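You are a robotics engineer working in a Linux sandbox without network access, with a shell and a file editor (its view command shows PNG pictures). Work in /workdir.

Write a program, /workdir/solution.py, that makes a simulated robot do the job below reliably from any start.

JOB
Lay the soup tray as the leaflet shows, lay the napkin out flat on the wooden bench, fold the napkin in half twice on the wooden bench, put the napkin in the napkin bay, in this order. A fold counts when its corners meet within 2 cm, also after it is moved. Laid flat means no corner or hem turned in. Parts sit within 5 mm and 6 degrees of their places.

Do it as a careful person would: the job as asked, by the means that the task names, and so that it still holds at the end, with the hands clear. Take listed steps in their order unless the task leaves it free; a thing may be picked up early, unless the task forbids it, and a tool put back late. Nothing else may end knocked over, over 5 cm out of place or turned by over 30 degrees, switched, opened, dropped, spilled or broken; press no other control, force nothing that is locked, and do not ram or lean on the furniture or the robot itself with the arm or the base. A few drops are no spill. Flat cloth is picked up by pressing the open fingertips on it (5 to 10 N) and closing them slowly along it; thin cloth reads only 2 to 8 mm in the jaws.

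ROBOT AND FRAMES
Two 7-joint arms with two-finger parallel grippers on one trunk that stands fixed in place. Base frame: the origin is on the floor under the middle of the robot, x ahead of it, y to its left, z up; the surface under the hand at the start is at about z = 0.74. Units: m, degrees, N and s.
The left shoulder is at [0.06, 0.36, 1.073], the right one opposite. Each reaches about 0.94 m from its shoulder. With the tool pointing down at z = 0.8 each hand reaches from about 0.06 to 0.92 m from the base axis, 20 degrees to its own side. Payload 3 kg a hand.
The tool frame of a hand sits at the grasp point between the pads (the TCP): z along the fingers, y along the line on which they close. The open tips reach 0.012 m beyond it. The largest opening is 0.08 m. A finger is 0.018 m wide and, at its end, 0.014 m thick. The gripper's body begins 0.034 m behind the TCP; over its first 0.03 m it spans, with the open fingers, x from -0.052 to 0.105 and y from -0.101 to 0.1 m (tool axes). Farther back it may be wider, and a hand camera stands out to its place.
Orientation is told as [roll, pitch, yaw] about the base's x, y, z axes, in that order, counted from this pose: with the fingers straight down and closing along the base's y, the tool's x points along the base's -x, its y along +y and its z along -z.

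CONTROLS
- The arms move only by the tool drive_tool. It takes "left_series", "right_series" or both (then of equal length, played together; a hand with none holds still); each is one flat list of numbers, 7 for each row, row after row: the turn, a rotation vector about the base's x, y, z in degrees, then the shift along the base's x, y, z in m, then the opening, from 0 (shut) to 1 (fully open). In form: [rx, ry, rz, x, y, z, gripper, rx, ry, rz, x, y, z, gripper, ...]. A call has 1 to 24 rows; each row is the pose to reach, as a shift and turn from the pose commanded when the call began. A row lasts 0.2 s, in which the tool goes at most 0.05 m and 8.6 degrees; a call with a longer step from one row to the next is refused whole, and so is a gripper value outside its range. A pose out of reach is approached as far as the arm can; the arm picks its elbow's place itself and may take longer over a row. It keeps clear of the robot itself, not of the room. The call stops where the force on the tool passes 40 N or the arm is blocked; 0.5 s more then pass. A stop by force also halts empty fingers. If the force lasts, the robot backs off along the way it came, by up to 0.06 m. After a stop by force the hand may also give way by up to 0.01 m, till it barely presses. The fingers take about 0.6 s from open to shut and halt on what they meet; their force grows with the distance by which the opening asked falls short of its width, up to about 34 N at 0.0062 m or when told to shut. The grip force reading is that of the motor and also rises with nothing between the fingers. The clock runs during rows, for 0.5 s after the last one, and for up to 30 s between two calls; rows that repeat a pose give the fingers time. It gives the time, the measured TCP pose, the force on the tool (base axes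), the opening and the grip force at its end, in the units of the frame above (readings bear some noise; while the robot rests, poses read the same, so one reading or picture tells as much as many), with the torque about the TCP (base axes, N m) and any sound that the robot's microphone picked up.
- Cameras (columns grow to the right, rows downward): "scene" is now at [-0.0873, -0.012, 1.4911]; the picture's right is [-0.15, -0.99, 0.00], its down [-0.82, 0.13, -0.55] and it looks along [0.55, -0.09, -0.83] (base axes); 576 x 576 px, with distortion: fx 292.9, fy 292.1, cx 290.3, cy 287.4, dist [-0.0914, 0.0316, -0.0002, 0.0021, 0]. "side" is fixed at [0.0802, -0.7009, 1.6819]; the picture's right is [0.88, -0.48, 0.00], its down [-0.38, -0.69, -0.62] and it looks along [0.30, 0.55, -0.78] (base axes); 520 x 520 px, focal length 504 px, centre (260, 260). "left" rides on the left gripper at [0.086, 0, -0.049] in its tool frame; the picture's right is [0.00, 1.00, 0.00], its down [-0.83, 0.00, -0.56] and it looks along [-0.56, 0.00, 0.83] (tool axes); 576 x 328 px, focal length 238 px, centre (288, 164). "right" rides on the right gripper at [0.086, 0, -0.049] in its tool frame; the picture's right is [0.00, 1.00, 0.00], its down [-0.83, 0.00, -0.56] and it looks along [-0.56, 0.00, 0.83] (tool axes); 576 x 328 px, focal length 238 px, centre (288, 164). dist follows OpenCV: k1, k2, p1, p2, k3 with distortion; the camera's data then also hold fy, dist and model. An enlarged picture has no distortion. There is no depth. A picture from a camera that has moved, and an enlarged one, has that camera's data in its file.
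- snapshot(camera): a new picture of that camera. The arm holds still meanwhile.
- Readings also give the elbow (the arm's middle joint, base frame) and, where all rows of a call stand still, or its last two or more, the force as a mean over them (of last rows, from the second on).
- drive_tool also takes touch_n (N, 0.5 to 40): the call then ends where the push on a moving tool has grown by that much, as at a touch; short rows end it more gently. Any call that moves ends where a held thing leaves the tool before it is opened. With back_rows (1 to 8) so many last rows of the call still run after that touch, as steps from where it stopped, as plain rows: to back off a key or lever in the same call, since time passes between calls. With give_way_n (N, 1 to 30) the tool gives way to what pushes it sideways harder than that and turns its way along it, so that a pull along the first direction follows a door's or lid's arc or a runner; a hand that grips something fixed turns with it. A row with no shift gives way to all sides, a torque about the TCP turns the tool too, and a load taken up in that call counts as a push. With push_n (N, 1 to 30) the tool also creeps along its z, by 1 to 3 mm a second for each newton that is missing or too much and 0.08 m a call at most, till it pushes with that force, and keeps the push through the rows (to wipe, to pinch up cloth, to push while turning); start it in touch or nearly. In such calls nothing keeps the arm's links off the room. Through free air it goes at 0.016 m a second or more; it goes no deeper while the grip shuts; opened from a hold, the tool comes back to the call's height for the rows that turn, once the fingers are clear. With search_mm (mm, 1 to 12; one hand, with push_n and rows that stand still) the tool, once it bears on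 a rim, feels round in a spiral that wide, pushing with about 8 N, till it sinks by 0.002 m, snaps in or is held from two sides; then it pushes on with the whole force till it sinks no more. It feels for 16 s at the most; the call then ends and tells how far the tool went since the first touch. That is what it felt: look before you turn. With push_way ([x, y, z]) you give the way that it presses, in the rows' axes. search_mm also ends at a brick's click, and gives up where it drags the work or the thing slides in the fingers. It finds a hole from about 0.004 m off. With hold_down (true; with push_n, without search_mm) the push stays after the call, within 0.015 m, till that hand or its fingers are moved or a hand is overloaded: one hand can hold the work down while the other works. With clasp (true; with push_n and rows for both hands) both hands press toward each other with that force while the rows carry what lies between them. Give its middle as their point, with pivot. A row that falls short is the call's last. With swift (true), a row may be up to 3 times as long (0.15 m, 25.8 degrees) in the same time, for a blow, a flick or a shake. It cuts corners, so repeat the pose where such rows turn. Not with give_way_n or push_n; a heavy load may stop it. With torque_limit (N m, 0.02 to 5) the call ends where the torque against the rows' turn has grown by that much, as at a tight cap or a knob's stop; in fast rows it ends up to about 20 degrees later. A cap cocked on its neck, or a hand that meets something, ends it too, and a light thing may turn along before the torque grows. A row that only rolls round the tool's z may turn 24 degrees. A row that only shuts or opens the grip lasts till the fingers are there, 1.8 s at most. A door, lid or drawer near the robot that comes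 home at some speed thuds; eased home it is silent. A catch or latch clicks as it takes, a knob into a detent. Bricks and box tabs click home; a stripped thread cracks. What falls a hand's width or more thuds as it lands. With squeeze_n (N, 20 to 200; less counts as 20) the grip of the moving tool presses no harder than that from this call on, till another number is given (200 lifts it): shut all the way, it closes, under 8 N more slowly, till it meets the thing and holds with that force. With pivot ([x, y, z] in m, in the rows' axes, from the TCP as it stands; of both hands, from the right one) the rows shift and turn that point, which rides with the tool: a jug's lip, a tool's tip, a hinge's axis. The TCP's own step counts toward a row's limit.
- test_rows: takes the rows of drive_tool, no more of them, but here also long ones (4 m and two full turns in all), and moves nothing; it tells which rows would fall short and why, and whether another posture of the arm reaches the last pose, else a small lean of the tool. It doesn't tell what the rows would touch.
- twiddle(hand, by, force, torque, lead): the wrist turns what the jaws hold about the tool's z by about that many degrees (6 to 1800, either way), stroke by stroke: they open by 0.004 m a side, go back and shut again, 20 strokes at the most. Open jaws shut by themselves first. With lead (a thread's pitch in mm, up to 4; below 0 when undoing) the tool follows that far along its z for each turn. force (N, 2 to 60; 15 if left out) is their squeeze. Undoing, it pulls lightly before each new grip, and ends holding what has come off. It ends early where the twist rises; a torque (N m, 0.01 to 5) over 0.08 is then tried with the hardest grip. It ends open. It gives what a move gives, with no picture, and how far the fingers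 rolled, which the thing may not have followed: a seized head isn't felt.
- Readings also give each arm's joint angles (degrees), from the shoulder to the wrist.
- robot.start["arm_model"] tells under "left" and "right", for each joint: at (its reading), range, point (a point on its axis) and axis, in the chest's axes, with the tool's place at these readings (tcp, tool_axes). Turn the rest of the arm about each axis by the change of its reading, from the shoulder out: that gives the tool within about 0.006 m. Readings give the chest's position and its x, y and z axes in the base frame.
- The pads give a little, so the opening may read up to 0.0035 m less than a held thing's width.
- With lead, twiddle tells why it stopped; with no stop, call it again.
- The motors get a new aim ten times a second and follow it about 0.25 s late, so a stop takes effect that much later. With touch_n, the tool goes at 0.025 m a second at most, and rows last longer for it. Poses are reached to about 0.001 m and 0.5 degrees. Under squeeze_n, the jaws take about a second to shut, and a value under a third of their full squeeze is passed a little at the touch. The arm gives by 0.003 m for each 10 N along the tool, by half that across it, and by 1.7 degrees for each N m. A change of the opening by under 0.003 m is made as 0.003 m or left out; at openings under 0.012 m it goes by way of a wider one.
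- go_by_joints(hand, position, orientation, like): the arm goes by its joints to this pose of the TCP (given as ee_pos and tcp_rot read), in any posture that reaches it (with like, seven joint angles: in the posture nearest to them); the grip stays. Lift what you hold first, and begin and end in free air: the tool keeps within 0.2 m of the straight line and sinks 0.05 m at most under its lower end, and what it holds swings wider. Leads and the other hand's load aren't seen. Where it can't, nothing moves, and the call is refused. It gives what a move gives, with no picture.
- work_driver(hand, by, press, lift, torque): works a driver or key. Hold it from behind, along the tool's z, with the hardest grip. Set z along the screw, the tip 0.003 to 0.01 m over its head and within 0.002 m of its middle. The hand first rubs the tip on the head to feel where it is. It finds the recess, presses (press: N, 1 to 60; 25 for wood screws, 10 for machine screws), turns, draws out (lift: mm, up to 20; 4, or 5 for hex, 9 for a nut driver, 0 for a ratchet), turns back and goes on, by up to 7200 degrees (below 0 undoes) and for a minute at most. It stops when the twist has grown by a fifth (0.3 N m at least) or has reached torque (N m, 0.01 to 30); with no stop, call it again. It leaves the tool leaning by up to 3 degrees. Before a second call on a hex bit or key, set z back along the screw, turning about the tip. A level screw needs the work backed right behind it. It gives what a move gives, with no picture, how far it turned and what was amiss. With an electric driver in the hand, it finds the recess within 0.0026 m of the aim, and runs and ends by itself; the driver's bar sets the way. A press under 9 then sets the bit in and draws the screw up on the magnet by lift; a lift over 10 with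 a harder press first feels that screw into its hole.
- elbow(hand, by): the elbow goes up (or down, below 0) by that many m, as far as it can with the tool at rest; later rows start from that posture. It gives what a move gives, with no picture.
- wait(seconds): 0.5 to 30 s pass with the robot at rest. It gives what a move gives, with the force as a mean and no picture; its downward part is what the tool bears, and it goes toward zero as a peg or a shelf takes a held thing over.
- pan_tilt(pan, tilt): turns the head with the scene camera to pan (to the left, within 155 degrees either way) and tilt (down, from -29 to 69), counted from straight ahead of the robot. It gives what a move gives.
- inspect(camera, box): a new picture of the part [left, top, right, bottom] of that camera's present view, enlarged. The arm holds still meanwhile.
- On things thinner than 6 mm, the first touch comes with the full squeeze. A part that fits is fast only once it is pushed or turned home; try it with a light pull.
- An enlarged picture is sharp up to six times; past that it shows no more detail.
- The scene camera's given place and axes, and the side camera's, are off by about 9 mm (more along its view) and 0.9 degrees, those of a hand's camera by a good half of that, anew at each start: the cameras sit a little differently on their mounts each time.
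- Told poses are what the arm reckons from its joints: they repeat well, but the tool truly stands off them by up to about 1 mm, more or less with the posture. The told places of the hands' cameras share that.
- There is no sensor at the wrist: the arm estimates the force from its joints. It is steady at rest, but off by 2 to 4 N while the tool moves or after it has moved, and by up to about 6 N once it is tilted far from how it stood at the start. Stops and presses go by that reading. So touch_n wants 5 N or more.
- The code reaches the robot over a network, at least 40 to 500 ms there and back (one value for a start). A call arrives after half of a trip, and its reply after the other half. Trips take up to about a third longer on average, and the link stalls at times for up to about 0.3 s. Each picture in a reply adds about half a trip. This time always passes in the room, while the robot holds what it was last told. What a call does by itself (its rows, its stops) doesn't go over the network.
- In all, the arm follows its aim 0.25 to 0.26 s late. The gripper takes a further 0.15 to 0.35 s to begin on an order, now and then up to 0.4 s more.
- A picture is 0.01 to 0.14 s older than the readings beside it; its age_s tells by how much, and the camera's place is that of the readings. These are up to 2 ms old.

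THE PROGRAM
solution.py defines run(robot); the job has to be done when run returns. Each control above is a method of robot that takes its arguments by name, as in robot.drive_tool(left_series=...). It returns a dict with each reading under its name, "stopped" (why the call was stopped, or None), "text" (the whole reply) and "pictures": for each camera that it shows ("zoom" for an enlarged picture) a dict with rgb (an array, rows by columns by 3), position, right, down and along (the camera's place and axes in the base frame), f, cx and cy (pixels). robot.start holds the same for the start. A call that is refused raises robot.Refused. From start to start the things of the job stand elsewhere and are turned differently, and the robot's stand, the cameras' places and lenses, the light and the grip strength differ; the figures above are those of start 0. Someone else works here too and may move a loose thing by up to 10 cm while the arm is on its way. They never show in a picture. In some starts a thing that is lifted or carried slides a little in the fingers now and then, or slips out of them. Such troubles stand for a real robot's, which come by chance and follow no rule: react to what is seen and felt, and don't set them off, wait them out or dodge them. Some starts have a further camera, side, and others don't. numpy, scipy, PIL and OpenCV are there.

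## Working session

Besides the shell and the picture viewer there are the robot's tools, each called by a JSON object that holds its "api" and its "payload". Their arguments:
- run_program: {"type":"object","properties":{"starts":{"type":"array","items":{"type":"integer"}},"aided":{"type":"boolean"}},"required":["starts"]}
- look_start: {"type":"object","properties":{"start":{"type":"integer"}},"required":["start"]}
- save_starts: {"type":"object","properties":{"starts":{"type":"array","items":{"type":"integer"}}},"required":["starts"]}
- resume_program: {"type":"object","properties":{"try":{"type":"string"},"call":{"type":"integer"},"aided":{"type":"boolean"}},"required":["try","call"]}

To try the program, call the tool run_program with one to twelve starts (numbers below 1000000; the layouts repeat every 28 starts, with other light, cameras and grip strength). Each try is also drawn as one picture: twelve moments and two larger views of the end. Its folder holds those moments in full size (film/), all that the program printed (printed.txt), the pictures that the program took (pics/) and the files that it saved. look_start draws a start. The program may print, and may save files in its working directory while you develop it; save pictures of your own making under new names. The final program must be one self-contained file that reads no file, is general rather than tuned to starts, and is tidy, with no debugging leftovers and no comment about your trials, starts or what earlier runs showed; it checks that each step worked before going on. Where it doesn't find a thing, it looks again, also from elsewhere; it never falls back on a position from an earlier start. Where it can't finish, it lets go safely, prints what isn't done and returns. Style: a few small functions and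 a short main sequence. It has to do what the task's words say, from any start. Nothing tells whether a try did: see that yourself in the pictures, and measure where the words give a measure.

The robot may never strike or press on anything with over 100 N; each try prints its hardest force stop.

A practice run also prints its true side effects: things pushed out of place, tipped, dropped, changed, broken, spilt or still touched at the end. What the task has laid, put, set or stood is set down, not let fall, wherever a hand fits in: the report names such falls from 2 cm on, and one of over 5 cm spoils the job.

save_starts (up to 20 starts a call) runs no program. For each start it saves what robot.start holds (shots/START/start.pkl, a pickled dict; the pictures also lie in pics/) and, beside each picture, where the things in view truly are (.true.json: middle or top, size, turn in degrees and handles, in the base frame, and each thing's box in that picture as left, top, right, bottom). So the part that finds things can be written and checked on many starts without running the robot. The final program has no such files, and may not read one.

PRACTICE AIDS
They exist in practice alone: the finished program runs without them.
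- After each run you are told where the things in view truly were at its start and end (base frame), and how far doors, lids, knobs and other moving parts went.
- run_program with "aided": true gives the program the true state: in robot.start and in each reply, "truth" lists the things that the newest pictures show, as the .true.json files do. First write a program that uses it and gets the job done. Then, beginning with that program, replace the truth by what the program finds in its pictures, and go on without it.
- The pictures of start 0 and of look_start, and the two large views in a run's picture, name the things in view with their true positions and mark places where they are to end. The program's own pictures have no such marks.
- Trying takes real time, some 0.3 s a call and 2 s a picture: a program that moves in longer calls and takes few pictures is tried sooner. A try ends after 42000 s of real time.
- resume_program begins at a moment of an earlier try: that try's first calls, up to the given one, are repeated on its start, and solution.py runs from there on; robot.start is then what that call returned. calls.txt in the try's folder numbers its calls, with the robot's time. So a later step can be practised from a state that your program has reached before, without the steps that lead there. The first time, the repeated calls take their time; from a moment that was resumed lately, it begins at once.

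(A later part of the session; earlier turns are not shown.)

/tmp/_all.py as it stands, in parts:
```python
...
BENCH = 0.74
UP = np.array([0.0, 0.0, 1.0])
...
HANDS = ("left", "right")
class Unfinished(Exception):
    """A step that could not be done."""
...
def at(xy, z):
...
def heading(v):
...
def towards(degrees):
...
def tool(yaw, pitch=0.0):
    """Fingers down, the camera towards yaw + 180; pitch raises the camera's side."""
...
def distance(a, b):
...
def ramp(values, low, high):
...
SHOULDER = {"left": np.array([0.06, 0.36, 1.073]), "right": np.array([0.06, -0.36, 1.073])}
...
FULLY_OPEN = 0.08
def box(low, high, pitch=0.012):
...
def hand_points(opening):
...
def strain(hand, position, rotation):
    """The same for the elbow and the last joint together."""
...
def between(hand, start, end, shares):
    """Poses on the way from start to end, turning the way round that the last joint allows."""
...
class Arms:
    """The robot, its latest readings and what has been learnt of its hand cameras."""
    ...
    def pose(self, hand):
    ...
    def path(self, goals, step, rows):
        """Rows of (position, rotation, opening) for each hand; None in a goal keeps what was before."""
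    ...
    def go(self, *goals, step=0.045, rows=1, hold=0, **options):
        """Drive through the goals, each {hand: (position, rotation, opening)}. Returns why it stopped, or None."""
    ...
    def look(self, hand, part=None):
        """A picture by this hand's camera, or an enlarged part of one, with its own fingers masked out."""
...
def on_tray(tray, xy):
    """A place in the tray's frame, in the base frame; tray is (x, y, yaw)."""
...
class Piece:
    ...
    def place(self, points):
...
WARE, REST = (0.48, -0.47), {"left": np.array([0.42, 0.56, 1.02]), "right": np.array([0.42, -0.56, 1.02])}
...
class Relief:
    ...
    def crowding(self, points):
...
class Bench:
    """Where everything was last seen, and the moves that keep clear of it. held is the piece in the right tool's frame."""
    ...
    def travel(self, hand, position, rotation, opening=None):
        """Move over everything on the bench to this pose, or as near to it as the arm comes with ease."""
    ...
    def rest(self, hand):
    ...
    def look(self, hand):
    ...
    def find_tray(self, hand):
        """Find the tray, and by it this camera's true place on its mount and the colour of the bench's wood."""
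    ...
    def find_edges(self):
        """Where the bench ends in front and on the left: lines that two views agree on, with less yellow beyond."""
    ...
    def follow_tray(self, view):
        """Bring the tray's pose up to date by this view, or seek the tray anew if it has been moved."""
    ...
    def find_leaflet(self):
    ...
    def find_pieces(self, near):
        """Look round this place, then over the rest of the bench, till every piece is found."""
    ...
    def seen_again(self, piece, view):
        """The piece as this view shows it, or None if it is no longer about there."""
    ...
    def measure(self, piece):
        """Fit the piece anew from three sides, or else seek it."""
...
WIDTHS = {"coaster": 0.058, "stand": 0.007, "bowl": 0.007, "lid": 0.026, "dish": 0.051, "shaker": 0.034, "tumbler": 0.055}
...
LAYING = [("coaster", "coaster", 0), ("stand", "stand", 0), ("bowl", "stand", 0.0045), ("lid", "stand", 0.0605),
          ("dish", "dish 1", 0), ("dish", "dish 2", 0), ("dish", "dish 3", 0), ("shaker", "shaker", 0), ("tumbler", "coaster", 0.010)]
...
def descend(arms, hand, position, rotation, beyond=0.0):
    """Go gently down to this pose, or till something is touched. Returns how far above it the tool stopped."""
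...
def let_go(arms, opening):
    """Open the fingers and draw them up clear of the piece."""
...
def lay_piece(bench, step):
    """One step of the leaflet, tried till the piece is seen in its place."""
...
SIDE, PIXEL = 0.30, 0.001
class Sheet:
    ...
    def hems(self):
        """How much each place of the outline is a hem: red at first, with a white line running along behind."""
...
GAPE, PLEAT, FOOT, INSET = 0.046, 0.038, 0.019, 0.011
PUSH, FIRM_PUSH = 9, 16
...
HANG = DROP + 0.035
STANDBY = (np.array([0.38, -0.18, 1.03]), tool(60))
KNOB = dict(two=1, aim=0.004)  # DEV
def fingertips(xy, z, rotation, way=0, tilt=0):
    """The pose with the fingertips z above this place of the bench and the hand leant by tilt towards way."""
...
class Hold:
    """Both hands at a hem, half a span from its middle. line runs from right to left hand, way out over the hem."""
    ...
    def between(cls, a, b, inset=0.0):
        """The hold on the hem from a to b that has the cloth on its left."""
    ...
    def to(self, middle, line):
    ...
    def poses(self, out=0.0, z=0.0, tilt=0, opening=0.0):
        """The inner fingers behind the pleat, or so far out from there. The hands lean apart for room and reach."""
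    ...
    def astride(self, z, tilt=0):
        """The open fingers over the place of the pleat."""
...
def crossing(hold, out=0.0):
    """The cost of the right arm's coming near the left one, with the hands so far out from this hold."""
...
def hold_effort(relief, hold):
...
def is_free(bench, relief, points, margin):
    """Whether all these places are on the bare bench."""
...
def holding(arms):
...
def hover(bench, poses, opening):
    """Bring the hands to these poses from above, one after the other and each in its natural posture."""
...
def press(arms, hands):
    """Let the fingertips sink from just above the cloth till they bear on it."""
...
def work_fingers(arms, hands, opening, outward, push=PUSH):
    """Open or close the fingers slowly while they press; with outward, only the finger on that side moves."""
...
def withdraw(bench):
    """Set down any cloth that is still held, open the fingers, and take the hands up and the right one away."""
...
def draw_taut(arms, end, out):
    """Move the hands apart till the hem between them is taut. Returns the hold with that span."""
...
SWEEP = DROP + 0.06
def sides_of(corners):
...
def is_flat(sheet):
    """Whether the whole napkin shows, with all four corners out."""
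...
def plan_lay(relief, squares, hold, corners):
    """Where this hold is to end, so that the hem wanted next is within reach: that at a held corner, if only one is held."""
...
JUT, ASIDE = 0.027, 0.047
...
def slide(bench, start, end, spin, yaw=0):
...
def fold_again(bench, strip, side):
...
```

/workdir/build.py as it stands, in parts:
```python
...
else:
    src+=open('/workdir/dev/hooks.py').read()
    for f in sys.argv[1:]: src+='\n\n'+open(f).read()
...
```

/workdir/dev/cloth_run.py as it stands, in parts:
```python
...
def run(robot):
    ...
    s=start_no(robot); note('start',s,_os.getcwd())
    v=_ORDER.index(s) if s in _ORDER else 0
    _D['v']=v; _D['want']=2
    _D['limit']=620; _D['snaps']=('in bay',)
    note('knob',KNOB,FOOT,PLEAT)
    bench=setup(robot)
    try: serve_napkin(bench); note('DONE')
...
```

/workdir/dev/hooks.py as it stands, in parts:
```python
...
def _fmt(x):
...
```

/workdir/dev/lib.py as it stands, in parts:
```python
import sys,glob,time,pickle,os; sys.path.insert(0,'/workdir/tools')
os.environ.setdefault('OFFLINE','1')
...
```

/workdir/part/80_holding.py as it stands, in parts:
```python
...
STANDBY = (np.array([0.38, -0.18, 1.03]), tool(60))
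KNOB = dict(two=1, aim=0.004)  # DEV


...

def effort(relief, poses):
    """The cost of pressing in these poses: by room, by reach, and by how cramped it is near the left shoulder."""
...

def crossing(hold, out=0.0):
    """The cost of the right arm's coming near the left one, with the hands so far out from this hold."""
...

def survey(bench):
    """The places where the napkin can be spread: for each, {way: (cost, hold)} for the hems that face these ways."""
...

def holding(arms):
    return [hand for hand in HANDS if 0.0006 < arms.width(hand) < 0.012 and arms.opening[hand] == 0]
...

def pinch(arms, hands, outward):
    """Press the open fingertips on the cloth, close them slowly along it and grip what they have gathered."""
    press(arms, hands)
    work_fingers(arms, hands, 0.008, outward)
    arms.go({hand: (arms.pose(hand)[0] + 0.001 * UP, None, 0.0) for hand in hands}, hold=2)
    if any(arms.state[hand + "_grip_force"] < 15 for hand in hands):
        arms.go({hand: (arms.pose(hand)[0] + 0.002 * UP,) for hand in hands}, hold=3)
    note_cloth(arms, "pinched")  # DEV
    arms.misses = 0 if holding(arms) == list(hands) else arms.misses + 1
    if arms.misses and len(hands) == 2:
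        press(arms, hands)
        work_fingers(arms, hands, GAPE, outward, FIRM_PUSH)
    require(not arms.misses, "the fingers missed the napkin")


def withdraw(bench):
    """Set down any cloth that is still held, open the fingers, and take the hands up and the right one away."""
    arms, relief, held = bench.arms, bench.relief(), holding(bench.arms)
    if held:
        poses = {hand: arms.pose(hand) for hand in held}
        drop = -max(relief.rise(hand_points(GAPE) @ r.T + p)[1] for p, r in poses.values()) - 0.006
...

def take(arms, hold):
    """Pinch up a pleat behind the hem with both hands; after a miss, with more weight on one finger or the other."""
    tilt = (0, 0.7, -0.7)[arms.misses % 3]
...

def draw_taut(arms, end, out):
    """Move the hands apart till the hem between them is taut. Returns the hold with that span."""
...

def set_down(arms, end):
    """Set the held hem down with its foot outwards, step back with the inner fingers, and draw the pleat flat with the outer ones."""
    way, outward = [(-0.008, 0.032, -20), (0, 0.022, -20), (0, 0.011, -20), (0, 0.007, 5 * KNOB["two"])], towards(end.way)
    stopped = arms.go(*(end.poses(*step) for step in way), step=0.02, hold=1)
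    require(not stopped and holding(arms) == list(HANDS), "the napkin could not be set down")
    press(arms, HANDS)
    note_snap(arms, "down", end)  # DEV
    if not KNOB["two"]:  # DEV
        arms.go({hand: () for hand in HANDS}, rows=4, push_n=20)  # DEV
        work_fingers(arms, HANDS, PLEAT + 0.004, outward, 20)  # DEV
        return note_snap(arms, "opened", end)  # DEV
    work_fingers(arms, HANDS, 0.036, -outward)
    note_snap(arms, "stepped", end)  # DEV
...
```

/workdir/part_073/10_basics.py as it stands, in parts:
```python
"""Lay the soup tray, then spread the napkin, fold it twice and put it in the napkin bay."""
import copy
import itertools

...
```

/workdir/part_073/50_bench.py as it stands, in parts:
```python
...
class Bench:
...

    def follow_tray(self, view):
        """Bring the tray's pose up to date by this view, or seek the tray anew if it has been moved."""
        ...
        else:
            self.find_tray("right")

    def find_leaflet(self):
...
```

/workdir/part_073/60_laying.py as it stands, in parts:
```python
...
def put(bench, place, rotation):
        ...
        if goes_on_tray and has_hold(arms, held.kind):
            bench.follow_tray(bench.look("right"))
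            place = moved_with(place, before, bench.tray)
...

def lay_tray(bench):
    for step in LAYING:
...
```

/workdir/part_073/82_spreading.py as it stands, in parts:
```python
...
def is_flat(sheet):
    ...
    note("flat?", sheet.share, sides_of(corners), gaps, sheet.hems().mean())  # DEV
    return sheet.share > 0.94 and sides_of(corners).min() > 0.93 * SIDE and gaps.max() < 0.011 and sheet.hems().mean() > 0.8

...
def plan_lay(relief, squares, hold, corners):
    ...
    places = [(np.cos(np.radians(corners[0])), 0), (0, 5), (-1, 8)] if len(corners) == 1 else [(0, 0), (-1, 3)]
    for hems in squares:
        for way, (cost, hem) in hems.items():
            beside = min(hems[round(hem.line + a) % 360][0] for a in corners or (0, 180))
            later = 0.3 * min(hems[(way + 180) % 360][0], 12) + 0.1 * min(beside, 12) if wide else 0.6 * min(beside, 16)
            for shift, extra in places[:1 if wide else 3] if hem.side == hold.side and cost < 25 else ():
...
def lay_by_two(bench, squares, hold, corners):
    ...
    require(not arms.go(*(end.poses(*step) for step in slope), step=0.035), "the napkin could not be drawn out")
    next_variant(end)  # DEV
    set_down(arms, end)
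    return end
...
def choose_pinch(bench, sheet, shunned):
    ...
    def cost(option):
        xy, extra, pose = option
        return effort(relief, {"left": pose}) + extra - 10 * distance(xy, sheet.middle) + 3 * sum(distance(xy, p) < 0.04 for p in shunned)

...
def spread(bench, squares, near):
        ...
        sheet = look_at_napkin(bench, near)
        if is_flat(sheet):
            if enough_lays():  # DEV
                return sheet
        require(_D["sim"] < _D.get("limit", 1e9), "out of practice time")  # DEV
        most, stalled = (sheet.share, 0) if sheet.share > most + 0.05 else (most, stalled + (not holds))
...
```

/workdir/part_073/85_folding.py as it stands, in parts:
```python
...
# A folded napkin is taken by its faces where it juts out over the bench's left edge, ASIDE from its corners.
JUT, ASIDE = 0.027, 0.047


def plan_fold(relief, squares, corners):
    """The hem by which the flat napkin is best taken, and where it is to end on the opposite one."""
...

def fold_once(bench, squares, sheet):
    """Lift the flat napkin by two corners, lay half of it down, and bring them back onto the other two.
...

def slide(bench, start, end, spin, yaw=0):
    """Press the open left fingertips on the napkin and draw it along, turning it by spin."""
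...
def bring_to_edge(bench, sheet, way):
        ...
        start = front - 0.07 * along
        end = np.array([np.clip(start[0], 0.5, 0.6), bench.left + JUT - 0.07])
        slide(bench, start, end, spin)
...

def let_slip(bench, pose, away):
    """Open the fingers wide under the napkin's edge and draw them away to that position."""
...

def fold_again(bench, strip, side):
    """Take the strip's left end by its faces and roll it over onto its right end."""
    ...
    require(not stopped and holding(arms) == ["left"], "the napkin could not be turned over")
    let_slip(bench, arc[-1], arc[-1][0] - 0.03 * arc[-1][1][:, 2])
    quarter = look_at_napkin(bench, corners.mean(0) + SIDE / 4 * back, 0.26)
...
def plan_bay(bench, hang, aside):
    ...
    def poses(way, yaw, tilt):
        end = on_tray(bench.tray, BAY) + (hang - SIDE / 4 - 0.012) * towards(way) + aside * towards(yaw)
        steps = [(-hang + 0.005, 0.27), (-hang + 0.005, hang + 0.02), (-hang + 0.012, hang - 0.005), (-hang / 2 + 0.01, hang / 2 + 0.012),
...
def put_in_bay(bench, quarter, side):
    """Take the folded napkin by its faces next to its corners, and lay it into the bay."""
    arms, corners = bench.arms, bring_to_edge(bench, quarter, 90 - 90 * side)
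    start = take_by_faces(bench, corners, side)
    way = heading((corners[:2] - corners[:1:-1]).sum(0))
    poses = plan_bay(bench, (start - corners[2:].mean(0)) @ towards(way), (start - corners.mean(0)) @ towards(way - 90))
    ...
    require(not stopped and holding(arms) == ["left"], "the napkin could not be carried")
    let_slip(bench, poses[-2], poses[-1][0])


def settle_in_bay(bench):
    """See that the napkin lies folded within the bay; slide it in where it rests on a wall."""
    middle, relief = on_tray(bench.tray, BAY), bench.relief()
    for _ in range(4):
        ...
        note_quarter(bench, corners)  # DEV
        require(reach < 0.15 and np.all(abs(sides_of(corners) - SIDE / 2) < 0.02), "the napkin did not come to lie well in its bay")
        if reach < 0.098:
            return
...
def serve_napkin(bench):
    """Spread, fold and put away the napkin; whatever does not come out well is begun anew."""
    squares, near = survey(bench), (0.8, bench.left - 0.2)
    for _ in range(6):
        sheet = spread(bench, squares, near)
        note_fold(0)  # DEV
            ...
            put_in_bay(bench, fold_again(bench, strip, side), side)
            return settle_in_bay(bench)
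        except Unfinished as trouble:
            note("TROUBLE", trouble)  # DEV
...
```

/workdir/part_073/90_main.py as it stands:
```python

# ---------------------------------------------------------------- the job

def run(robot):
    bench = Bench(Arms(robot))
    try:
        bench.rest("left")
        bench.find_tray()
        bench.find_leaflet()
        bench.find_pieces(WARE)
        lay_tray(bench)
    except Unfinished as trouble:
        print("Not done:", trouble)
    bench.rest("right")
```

```bash
cd /workdir && python - <<'P'
import sys; sys.path.insert(0,'/workdir/tools')
from ed import sub,swap
# ---- holding
sub('80_holding','KNOB = dict(two=1, aim=0.004)  # DEV\n','')
swap('80_holding','def effort(relief, poses):','def crossing(',
'''def awkwardness(relief, poses):
    """The cost of these poses by room, by reach, and by how near the right hand is to the left shoulder."""
    cost = 0
    for hand, (position, rotation) in poses.items():
        strained = strain(hand, position, rotation)
        cost += relief.crowding(hand_points(GAPE) @ rotation.T + position) + 1.5 * strained ** 2 + 40 * max(strained - 0.9, 0)
    return cost + (150 * max(0.34 - off_left_shoulder(*poses["right"]), 0) if "right" in poses else 0)


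def off_left_shoulder(position, rotation):
    return min(distance(position - back * rotation[:, 2], SHOULDER["left"]) for back in (0, 0.207))


def effort(relief, poses):
    """The cost of pressing in these poses; near its shoulder the left arm judders when it presses."""
    return awkwardness(relief, poses) + 150 * max(0.475 - off_left_shoulder(*poses["left"]), 0)


''')
swap('80_holding','def survey(bench):','def holding(',
'''def creases(corners):
    """The holds that pinch the flat napkin up along one of its two middle lines, to be drawn out to either side."""
    middles = (corners + np.roll(corners, -1, 0)) / 2
    holds = [Hold.between(middles[k], middles[k - 2], INSET) for k in range(4)]
    return [hold.to(hold.middle + (FOOT + PLEAT / 2) * towards(hold.way), hold.line) for hold in holds]


def survey(bench):
    """The places where the napkin can be spread: for each, {way: (cost, hold)} for its hems, and the cost of folding it there."""
    relief, squares = bench.relief(), []
    points = box((-0.155, -0.155, 0), (0.155, 0.155, 0), 0.03)
    for x, y, slope in itertools.product(np.arange(0.18, 0.4, 0.025), np.arange(0.18, 0.46, 0.025), range(0, 90, 10)):
        middle = np.array([bench.front + x, bench.left - y])
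        if is_free(bench, relief, on_tray([*middle, slope], points), 0.015):
            corners = middle + SIDE / 2 ** 0.5 * towards(slope - 45 + np.arange(0, 360, 90)).T
            holds = {slope + 90 * k: Hold.between(corners[k], corners[k - 3], INSET) for k in range(4)}
            squares.append(({way: (hold_effort(relief, hold), hold) for way, hold in holds.items()},
                            min(hold_effort(relief, hold) for hold in creases(corners)[:2])))
    require(squares, "there is no room on the bench for the napkin")
    return squares


''')
swap('80_holding','def pinch(arms, hands, outward):','def withdraw(',
'''def pinch(arms, hands, outward):
    """Press the open fingertips on the cloth, close them slowly along it and grip what they have gathered."""
    press(arms, hands)
    work_fingers(arms, hands, 0.008, outward)
    arms.go({hand: (arms.pose(hand)[0] + 0.001 * UP, None, 0.0) for hand in hands}, hold=2)
    if any(arms.state[hand + "_grip_force"] < 15 for hand in hands):
        arms.go({hand: (arms.pose(hand)[0] + 0.002 * UP,) for hand in hands}, hold=3)
    if weak := [hand for hand in holding(arms) if arms.state[hand + "_grip_force"] < 8]:
        arms.go({hand: (None, None, 0.014) for hand in weak}, hold=1)
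        arms.go({hand: (None, None, 0.0) for hand in weak}, hold=4)
        note("WEAK", weak, [arms.state[hand + "_grip_force"] for hand in weak])  # DEV
    note_cloth(arms, "pinched")  # DEV
    arms.misses = 0 if holding(arms) == list(hands) else arms.misses + 1
    if arms.misses and len(hands) == 2:
        press(arms, hands)
        work_fingers(arms, hands, GAPE, outward)
    require(not arms.misses, "the fingers missed the napkin")


''')
swap('80_holding','def take(arms, hold):','def draw_taut(',
'''def take(arms, hold, outward):
    """Pinch up a pleat with both hands; after a miss, with more weight on one finger or the other."""
    tilt = (0, 0.7, -0.7)[arms.misses % 3]
    require(not arms.go(hold.astride(0.012, tilt), hold=1), "the hands cannot get to the napkin")
    pinch(arms, HANDS, outward)


def carry(arms, hold, end, out, height):
    """Turn the hold till the arms do not cross, lift the napkin to this height, and bring it so far out from this end."""
    way = [hold.poses(z=0.04)]
    if hold.line < 55 and height > 0.2:
        pivot = hold.ends["right"] + 0.3 * (end.middle - hold.middle)
        way += [hold.to(pivot + hold.half * towards(line), line).poses(z=0.09) for line in np.linspace(hold.line, 60, 4)[1:]]
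        hold = hold.to(pivot + hold.half * towards(60), 60)
    start = hold.to(hold.middle - (height - 0.2) * 0.7 * towards(hold.way), hold.line)
    shift = end.middle + out * towards(end.way) - start.middle
    shares = np.linspace(0, 1, int(max(abs(end.line - start.line) / 15, np.linalg.norm(shift) / 0.08)) + 2)
    way += [end.to(start.middle + s * shift, start.line + s * (end.line - start.line)).poses(z=height) for s in shares]
    if arms.go(*way, step=0.04, hold=2) and holding(arms) == list(HANDS):
        arms.go(way[-1], step=0.04)
    note_cloth(arms, "hang")  # DEV
    if holding(arms) != list(HANDS) or max(distance(arms.pose(hand)[0], way[-1][hand][0]) for hand in HANDS) > 0.025:
        arms.go(start.poses(z=min(arms.pose("left")[0][2] - BENCH, height)), step=0.04)
        raise Unfinished("the napkin could not be carried")


''')
swap('80_holding','def set_down(arms, end):',None,
'''def set_down(arms, end):
    """Set the held hem down with its foot outwards, step back with the inner fingers, and draw the pleat flat with the outer ones."""
    way, outward = [(-0.008, 0.032, -20), (0, 0.022, -20), (0, 0.011, -20), (0, 0.007, 5)], towards(end.way)
    stopped = arms.go(*(end.poses(*step) for step in way), step=0.02, hold=1)
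    require(not stopped and holding(arms) == list(HANDS), "the napkin could not be set down")
    press(arms, HANDS)
    work_fingers(arms, HANDS, 0.036, -outward)
    level = {hand: (arms.pose(hand)[0] + at(0.001 * outward, -0.002), rotation) for hand, (_, rotation) in end.poses().items()}
    arms.go(level, rows=3, hold=3, push_n=FIRM_PUSH)
    work_fingers(arms, HANDS, 0.078, outward, FIRM_PUSH)
    note_snap(arms, "opened", end)  # DEV
''')
# ---- spreading
sub('82_spreading','sheet.share > 0.94 and sides_of(corners).min() > 0.93 * SIDE','sheet.share > 0.955 and sides_of(corners).min() > 0.95 * SIDE')
sub('82_spreading','''    for hems in squares:
        for way''','''    for hems, folding in squares:
        for way''')
sub('82_spreading','later = 0.3 * min(hems[(way + 180) % 360][0], 12) + 0.1 * min(beside, 12) if wide else 0.6 * min(beside, 16)',
 'later = 0.25 * min(hems[(way + 180) % 360][0], 12) + 0.5 * min(folding, 20) if wide else 0.6 * min(beside, 16)')
sub('82_spreading','''    take(arms, hold)
    carry(arms, hold, end, -SWEEP)''','''    take(arms, hold, towards(hold.way))
    carry(arms, hold, end, -SWEEP, HANG)''')
sub('82_spreading','    next_variant(end)  # DEV\n','')
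sub('82_spreading','3 * sum(distance(xy, p) < 0.04 for p in shunned)','sum(8 * ramp(distance(xy, p), 0.16, 0.04) for p in shunned)')
sub('82_spreading','''        if is_flat(sheet):
            if enough_lays():  # DEV
                return sheet
''','''        if is_flat(sheet) and min(hold_effort(bench.relief(), hold) for hold in creases(sheet.corners(90))) < 14:
            return sheet
''')
# ---- folding
sub('85_folding','JUT, ASIDE = 0.027, 0.047','''JUT, ASIDE = 0.025, 0.055
# The way of the fold from hanging free to lying: how far it is from its end, how high, and how far the hands lean.
DRAPE = [(0.16, 0.17, 0), (0.145, 0.13, 0), (0.075, 0.085, 20), (0, 0.035, 38)]''')
swap('85_folding','def plan_fold(','def slide(',
'''def drape(end):
    return [end.poses(PLEAT + FOOT - back, z, tilt) for back, z, tilt in DRAPE]


def plan_fold(bench, corners):
    """The middle line by which the flat napkin is best taken, rather one that halves unwrinkled sides, and where it is to end."""
    def cost(end):
        middle = end.middle - SIDE / 4 * towards(end.way)
        is_clear = is_free(bench, relief, on_tray([*middle, end.way], box((-0.09, -0.155, 0), (0.085, 0.155, 0), 0.03)), 0.008)
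        sliding = effort(relief, {"left": fingertips(middle + 0.08 * towards(end.line), 0.014, tool(0))})
        return (max(awkwardness(relief, poses) for poses in drape(end)) + crossing(end, PLEAT + FOOT) / 2 + sliding
                + abs(end.line - 90) / 4 + 8 * (bench.left - middle[1]) + 100 * (not is_clear))

    relief, holds, sides = bench.relief(), creases(corners), sides_of(corners)
    options = [(hold_effort(relief, hold) + 100 * (2 * SIDE - sides[k] - sides[k - 2]), hold) for k, hold in enumerate(holds)]
    hold = min(options, key=lambda option: option[0])[1]
    ends = [Hold((x, bench.left - y), line, side, hold.half) for x in np.arange(0.42, 0.68, 0.02) for y in np.arange(0.17, 0.33, 0.03)
            for line in (70, 80, 90) for side in (-1, 1)]
    end = min(ends, key=cost)
    note("fold 1", str(hold), hold_effort(relief, hold), str(end), cost(end))  # DEV
    return next(other for other in holds if other.side == end.side and abs(other.line - hold.line) < 1), end


def fold_once(bench, sheet):
    """Lift the flat napkin by its middle line and lay it down with both halves together.

    Returns the strip and the way that its open edge faces.
    """
    arms, (hold, end) = bench.arms, plan_fold(bench, sheet.corners(90))
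    hover(bench, hold.astride(0.045), GAPE)
    take(arms, hold, np.zeros(2))
    carry(arms, hold, end, PLEAT + FOOT - DRAPE[0][0], DRAPE[0][1])
    stopped = arms.go(*drape(end)[1:], step=0.02, hold=1)
    require(not stopped and holding(arms) == list(HANDS), "the napkin could not be laid down folded")
    let_slip(bench, {hand: position - 0.03 * rotation[:, 2] for hand, (position, rotation) in drape(end)[-1].items()})
    strip = look_at_napkin(bench, end.middle - SIDE / 4 * towards(end.way), 0.3)
    note("strip", sides_of(strip.corners(end.line)), strip.share)  # DEV
    note_fold(1)  # DEV
    require(np.all(abs(sides_of(strip.corners(end.line)) - [SIDE, SIDE / 2, SIDE, SIDE / 2]) < 0.014), "the first fold is not even")
    return strip, end.way + 180


''')
sub('85_folding','np.clip(start[0], 0.5, 0.6)','np.clip(start[0], 0.53, 0.6)')
swap('85_folding','def let_slip(','def fold_again(',
'''def let_slip(bench, away):
    """Open the fingers wide under the napkin's edge and draw each hand away to its position."""
    bench.arms.go({hand: (None, None, GAPE) for hand in away}, rows=4, hold=2)
    note_cloth(bench.arms, "open")  # DEV
    bench.arms.go({hand: (position,) for hand, position in away.items()}, step=0.012, hold=1)
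    withdraw(bench)


''')
sub('85_folding','let_slip(bench, arc[-1], arc[-1][0] - 0.03 * arc[-1][1][:, 2])','let_slip(bench, {"left": arc[-1][0] - 0.03 * arc[-1][1][:, 2]})')
sub('85_folding','let_slip(bench, poses[-2], poses[-1][0])','let_slip(bench, {"left": poses[-1][0]})')
sub('85_folding','(hang - SIDE / 4 - 0.012) * towards(way) + aside * towards(yaw)','(hang - SIDE / 4 - 0.016) * towards(way) + 0.75 * aside * towards(yaw)')
sub('85_folding','''    arms, corners = bench.arms, bring_to_edge(bench, quarter, 90 - 90 * side)
''','''    arms, corners = bench.arms, bring_to_edge(bench, quarter, 90 - 90 * side)
    bench.follow_tray("left", bench.view("left", bench.tray, 0.34, heading(at(bench.tray, 0) - SHOULDER["left"]), 10))
''')
sub('85_folding','''        require(reach < 0.15 and np.all(abs(sides_of(corners) - SIDE / 2) < 0.02), "the napkin did not come to lie well in its bay")
        if reach < 0.098:''','''        require(reach < 0.15 and 0.11 < sides_of(corners).min() and sides_of(corners).max() < 0.175, "the napkin did not come to lie well in its bay")
        if reach < 0.106:''')
sub('85_folding','fold_once(bench, squares, sheet)','fold_once(bench, sheet)')
sub('85_folding','''    squares, near = survey(bench), (0.8, bench.left - 0.2)
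''','''    squares, near = survey(bench), (0.8, bench.left - 0.2)
    bench.travel("right", *STANDBY)
''')
# ---- bench, tray, main
sub('50_bench','def follow_tray(self, view):','def follow_tray(self, hand, view):')
sub('50_bench','            self.find_tray("right")\n','            self.find_tray(hand)\n')
sub('60_laying','bench.follow_tray(bench.look("right"))','bench.follow_tray("right", bench.look("right"))')
swap('60_laying','def lay_tray(bench):',None,
'''def check_tray(bench):
    """Look over the laid tray, and lay again what no longer stands in its place."""
    view = bench.view("right", bench.tray, 0.36, heading(at(bench.tray, 0) - SHOULDER["right"]), 10)
    bench.follow_tray("right", view)
    for piece in [piece for piece in bench.pieces if piece.kind in ("lid", "dish", "shaker", "tumbler")]:
        seen = bench.seen_again(piece, view)
        if piece in bench.pieces and not (seen and distance(seen.middle, piece.middle) < 0.004):
            bench.measure(piece)
    for step in LAYING:
        lay_piece(bench, step)


def lay_tray(bench):
    for step in LAYING:
        lay_piece(bench, step)
    check_tray(bench)
''')
open('/workdir/part/90_main.py','w').write('''

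# ---------------------------------------------------------------- the job

def look_round(bench):
    """Find the tray with each hand's camera, the bench's edges, the leaflet and the tableware."""
    bench.rest("right")
    bench.find_tray("left")
    bench.find_edges()
    bench.rest("left")
    bench.find_tray("right")
    bench.find_leaflet()
    bench.find_pieces(WARE)


def stand_clear(bench):
    """Set down whatever is still held and take both hands away."""
    arms = bench.arms
    if bench.held:
        descend(arms, "right", at(arms.pose("right")[0], BENCH + 0.012), arms.pose("right")[1])
        let_go(arms, min(WIDTHS[bench.held.kind] + 0.009, FULLY_OPEN))
        bench.held = None
    for step in (withdraw, lambda bench: bench.rest("right"), lambda bench: bench.rest("left")):
        with contextlib.suppress(Unfinished):
            step(bench)


def run(robot):
    bench = Bench(Arms(robot))
    steps = [(look_round, "find the things"), (lay_tray, "lay the tray"),
             (serve_napkin, "lay the napkin flat, fold it twice and put it in its bay"), (check_tray, "check the tray once more")]
    try:
        while steps:
            steps[0][0](bench)
            note_step(bench, steps[0][1])  # DEV
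            steps.pop(0)
    except (Unfinished, robot.Refused) as trouble:
        print(f"Stopped, because {trouble}. Not done:", "; ".join(name for _, name in steps))
    stand_clear(bench)
''')
sub('10_basics','import copy\n','import contextlib\nimport copy\n')
sub('85_folding','            return settle_in_bay(bench)\n','            settle_in_bay(bench)\n            return bench.rest("left")\n')
open('/workdir/dev/hooks.py','a').write('''
def note_step(bench,name):
    note('STEP',name,'t=%d'%_D['sim'])
    if name.startswith('lay the tray'): _pickle.dump(dict(tray=bench.tray,leaflet=bench.leaflet,front=bench.front,left=bench.left,mount=bench.arms.mount,wood=bench.arms.wood),open('bench.pkl','wb'))
''')
open('/workdir/dev/full_run.py','w').write('''_run=run
def run(robot):
    _D['watch']=True; _D['limit']=1150
    try: _run(robot); note('END')
    except Exception:
        import traceback; note('CRASH',traceback.format_exc())
''')
s=open('/workdir/dev/cloth_run.py').read()
s=s.replace("    v=_ORDER.index(s) if s in _ORDER else 0\n    _D['v']=v; _D['want']=2\n","").replace("    note('knob',KNOB,FOOT,PLEAT)\n","").replace("_D['limit']=620","_D['limit']=700")
open('/workdir/dev/cloth_run.py','w').write(s)
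P
cat > dev/plan3.py <<'E'
import sys; A=sys.argv[1:]; sys.argv=sys.argv[:1]
exec(open('/workdir/dev/plan2.py').read())
for s in map(int,A):
    os.environ['OFFLINE']='0'; b=true_bench(s); sq=survey(b); out=[]; t=time.time()
    for side in (-1,1):
        e=plan_lay(b.relief(),sq,Hold((0,0),90,side,.14),[0,180]); c=e.middle-SIDE/2*towards(e.way)
        C=c+SIDE/2**.5*towards(e.way-45+np.arange(0,360,90)).T
        _n=note
        def note(*a): out.append(a)
        plan_fold(b,C); note=_n
        print(s,'lay',e,_fmt(out[-1][1:]),end=' | ')
    print('%.1fs'%(time.time()-t))
E
python dev/plan3.py 0 1 3 5 11 13 15 19 26 | cut -c1-300; python build.py dev/cloth_run.py; NOREQ=1 python dev/mock.py 060_start3 dev/cloth_run.py | tail -5 | cut -c1-200
```

```text
0 lay ([0.6749 0.1886] 50 -1 0.14) (([0.5309 0.3094] 50 1 0.139) 0 ([0.52 0.42] 90 1 0.139) 2.194) | 0 lay ([0.4451 0.3814] 50 1 0.14) (([0.5891 0.2606] 50 -1 0.139) 0 ([0.52 0.42] 90 1 0.139) 2.194) | 3.4s
1 lay ([0.6899 0.185] 60 -1 0.14) (([0.5271 0.279] 60 1 0.139) 0 ([0.48 0.32] 90 1 0.139) 2.043) | 1 lay ([0.4301 0.335] 60 1 0.14) (([0.5929 0.241] 60 -1 0.139) 0 ([0.48 0.32] 90 1 0.139) 2.043) | 3.2s
3 lay ([0.7327 0.284] 80 -1 0.14) (([0.5476 0.3166] 80 1 0.139) 0.05248 ([0.54 0.37] 90 1 0.139) 2.113) | 3 lay ([0.444 0.3613] 70 1 0.14) (([0.6207 0.297] 70 -1 0.139) 0.0004865 ([0.54 0.37] 90 1 0.139) 2.113) | 3.1s
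5 lay ([0.5899 0.285] 60 -1 0.14) (([0.4271 0.379] 60 1 0.139) 0 ([0.5 0.42] 90 1 0.139) 4.583) | 5 lay ([0.3801 0.435] 60 1 0.14) (([0.5429 0.341] 60 -1 0.139) 0 ([0.5 0.42] 90 1 0.139) 4.583) | 3.1s
11 lay ([0.676 0.4087] 70 -1 0.14) (([0.5707 0.447] 70 -1 0.139) 1.357 ([0.48 0.46] 90 1 0.139) 8.439) | 11 lay ([0.394 0.5113] 70 1 0.14) (([0.5707 0.447] 70 -1 0.139) 1.357 ([0.48 0.46] 90 1 0.139) 8.439) | 3.4s
13 lay ([0.751 0.3087] 70 -1 0.14) (([0.5743 0.373] 70 1 0.139) 5.1 ([0.52 0.42] 90 1 0.139) 2.194) | 13 lay ([0.419 0.4113] 70 1 0.14) (([0.5957 0.347] 70 -1 0.139) 0.1969 ([0.52 0.42] 90 1 0.139) 2.194) | 3.1s
15 lay ([0.626 0.3087] 70 -1 0.14) (([0.4493 0.373] 70 1 0.139) 0 ([0.52 0.42] 90 1 0.139) 2.194) | 15 lay ([0.419 0.4113] 70 1 0.14) (([0.5957 0.347] 70 -1 0.139) 0.1969 ([0.52 0.42] 90 1 0.139) 2.194) | 3.3s
19 lay ([0.6899 0.185] 60 -1 0.14) (([0.5271 0.279] 60 1 0.139) 0 ([0.48 0.32] 90 1 0.139) 2.043) | 19 lay ([0.4301 0.335] 60 1 0.14) (([0.5929 0.241] 60 -1 0.139) 0 ([0.48 0.32] 90 1 0.139) 2.043) | 3.5s
26 lay ([0.6899 0.26] 60 -1 0.14) (([0.5271 0.354] 60 1 0.139) 0 ([0.52 0.42] 90 1 0.139) 2.194) | 26 lay ([0.4301 0.41] 60 1 0.14) (([0.5929 0.316] 60 -1 0.139) 0 ([0.52 0.42] 90 1 0.139) 2.194) | 3.5s
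2044 lines
UNFINISHED the napkin could not be laid flat
ok 652 calls 24 s; views left 1
```

```bash
cd /workdir && cat > dev/exp/e79.py <<'E'
def run(robot):
    bench=resumed(robot); _D['limit']=560
    try: serve_napkin(bench); note('DONE')
    except Unfinished as trouble: note('UNFINISHED',trouble)
    print(''.join(l[:200].rstrip()+'\n' for l in open('log.txt') if l[0]!=' ' and not l.startswith('repose')))
E
bash dev/res.sh 073_start1 dev/exp/e79.py
```

```text
2039 lines
```

{"api": "resume_program", "payload": {"try": "073_start1", "call": 131, "aided": true}}

```text
start 1: the program ran to its end; ended at 519 s after 110 calls; force stops 0; side effects: none; picture: runs/079_start1/film.png
truly, at the start (base frame, m): soup tray middle [0.436, -0.153, 0.751], turned -178.0 degrees; straw bowl stand middle [0.281, -0.448, 0.762], turned -131.0 degrees; clay soup bowl middle [0.294, -0.688, 0.777], turned -140.0 degrees; soup bowl lid middle [0.443, -0.563, 0.771], turned -90.0 degrees; sauce dish middle [0.644, -0.555, 0.757], turned 13.0 degrees; sauce dish middle [0.577, -0.662, 0.767], turned 66.0 degrees; sauce dish middle [0.498, -0.635, 0.767], turned -90.0 degrees; cork coaster middle [0.43, -0.409, 0.754], turned 9.0 degrees; red clay tumbler middle [0.518, -0.459, 0.786], turned -90.0 degrees; salt shaker middle [0.656, -0.468, 0.769], turned -126.0 degrees; napkin middle [0.785, 0.268, 0.756], its own corners [[0.752, 0.24, 0.741], [0.739, 0.266, 0.772], [0.724, 0.328, 0.741], [0.876, 0.213, 0.741]], 28% lying open; wooden bench top [0.63, -0.2, 0.74], turned -90.0 degrees; napkin bay top [0.497, -0.105, 0.746], turned -178.0 degrees; tray leaflet middle [0.78, -0.171, 0.873], turned -90.0 degrees; table ware board middle [0.44, -0.545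, 0.745], turned -90.0 degrees
truly, at the end (base frame, m): soup tray middle [0.436, -0.153, 0.751], turned -178.0 degrees; straw bowl stand middle [0.281, -0.448, 0.762], turned -131.0 degrees; clay soup bowl middle [0.294, -0.688, 0.777], turned -140.0 degrees; soup bowl lid middle [0.443, -0.563, 0.771], turned -90.0 degrees; sauce dish middle [0.644, -0.555, 0.757], turned 13.0 degrees; sauce dish middle [0.577, -0.662, 0.767], turned 66.0 degrees; sauce dish middle [0.498, -0.635, 0.767], turned -90.0 degrees; cork coaster middle [0.43, -0.409, 0.754], turned 9.0 degrees; red clay tumbler middle [0.518, -0.459, 0.786], turned -90.0 degrees; salt shaker middle [0.656, -0.468, 0.769], turned -126.0 degrees; napkin middle [0.498, -0.102, 0.752], its own corners [[0.546, -0.018, 0.747], [0.543, -0.017, 0.747], [0.558, -0.026, 0.755], [0.562, -0.03, 0.754]], 24% lying open; wooden bench top [0.63, -0.2, 0.74], turned -90.0 degrees; napkin bay top [0.497, -0.105, 0.746], turned -178.0 degrees; table ware board middle [0.44, -0.545, 0.745], turned -90.0 degrees
kite ([0.59 0.4143] 60) 0
flat? 0.9919 [0.3003 0.3041 0.298 0.3] [0.0023 0.0028 0.0398 0.0051] 0.9551
choice 0.432 (([0.7019 0.1332] 39.65 -1 0.1357) (180 0) 0.04543) 3
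ends ((([0.6879 0.1893] 60 -1 0.1357) 0))
taut 0.1375 0.004795 True
flat? 0.988 [0.2959 0.2962 0.3059 0.2921] [0.005 0.0077 0.0036 0.0059] 0.9191
STAGE 0 t=360 NAP open 0.97 top 0.752 d [302, 284, 292, 303, 416, 419] K [[360, 210, 741], [626, 66, 741], [763, 315, 741], [515, 470, 741]]
fold 1 ([0.5324 0.2848] 59.05 1 0.1395) 0 ([0.46 0.2643] 90 1 0.1395) 2.061
strip [0.3023 0.1508 0.3066 0.1471] 0.5109
STAGE 1 t=410 NAP open 0.49 top 0.755 d [14, 286, 7, 303, 298, 291] K [[581, 111, 741], [589, 123, 741], [585, 409, 745], [582, 414, 741]]
edge -0.07836 0.6172 [0.5848 0.4151 0.4377 0.4168 0.4344 0.1102 0.5815 0.1128]
edge 0.023 0.9467 [0.6051 0.5145 0.4608 0.5202 0.4557 0.2136 0.6001 0.2122]
arc 0
quarter [0.1537 0.1538 0.1578 0.152] 0.2651
STAGE 2 t=455 NAP open 0.26 top 0.770 d [13, 19, 4, 14, 10, 21] K [[601, 211, 741], [607, 222, 741], [597, 208, 750], [595, 209, 753]]
edge -0.2143 92.29 [0.6029 0.2012 0.6075 0.3589 0.4538 0.3651 0.4509 0.2073]
edge 0.02673 0.9346 [0.6105 0.5221 0.4577 0.52 0.4552 0.3662 0.608 0.3701]
bay (451.6 361.6 40) 0
laid [0.134 0.1657 0.1535 0.1509] 0.08451
STAGE 3 t=514 NAP open 0.24 top 0.772 d [3, 19, 6, 21, 16, 24] K [[546, -18, 747], [543, -17, 747], [558, -26, 755], [562, -30, 754]]
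DONE
```

```bash
cd /workdir && grep -E "^ sheet" runs/079_start1/log.txt | cut -c1-60; A=$(grep -o "^ sheet v[0-9]*" runs/079_start1/log.txt | cut -c9- | sed "s/^/079_start1:/"); python dev/top.py 420 0.44 $A
```

```text
 sheet v1 share 0.466 whole 0 [0.7128 0.2599] NAP open 0.99 
 sheet v2 share 0.847 whole 0 [0.6607 0.2476] NAP open 0.99 
 sheet v3 share 0.992 whole 0 [0.621 0.2481] NAP open 0.99 t
 sheet v6 share 0.988 whole 1 [0.5633 0.2682] NAP open 0.97 
 sheet v7 share 0.511 whole 1 [0.5109 0.2644] NAP open 0.49 
 sheet v8 share 0.494 whole 1 [0.5319 0.3661] NAP open 0.49 
 sheet v9 share 0.265 whole 1 [0.5302 0.284] NAP open 0.26 t
 sheet v10 share 0.252 whole 1 [0.5328 0.4448] NAP open 0.25
 sheet v12 share 0.253 whole 1 [0.5018 -0.1033] NAP open 0.2
```

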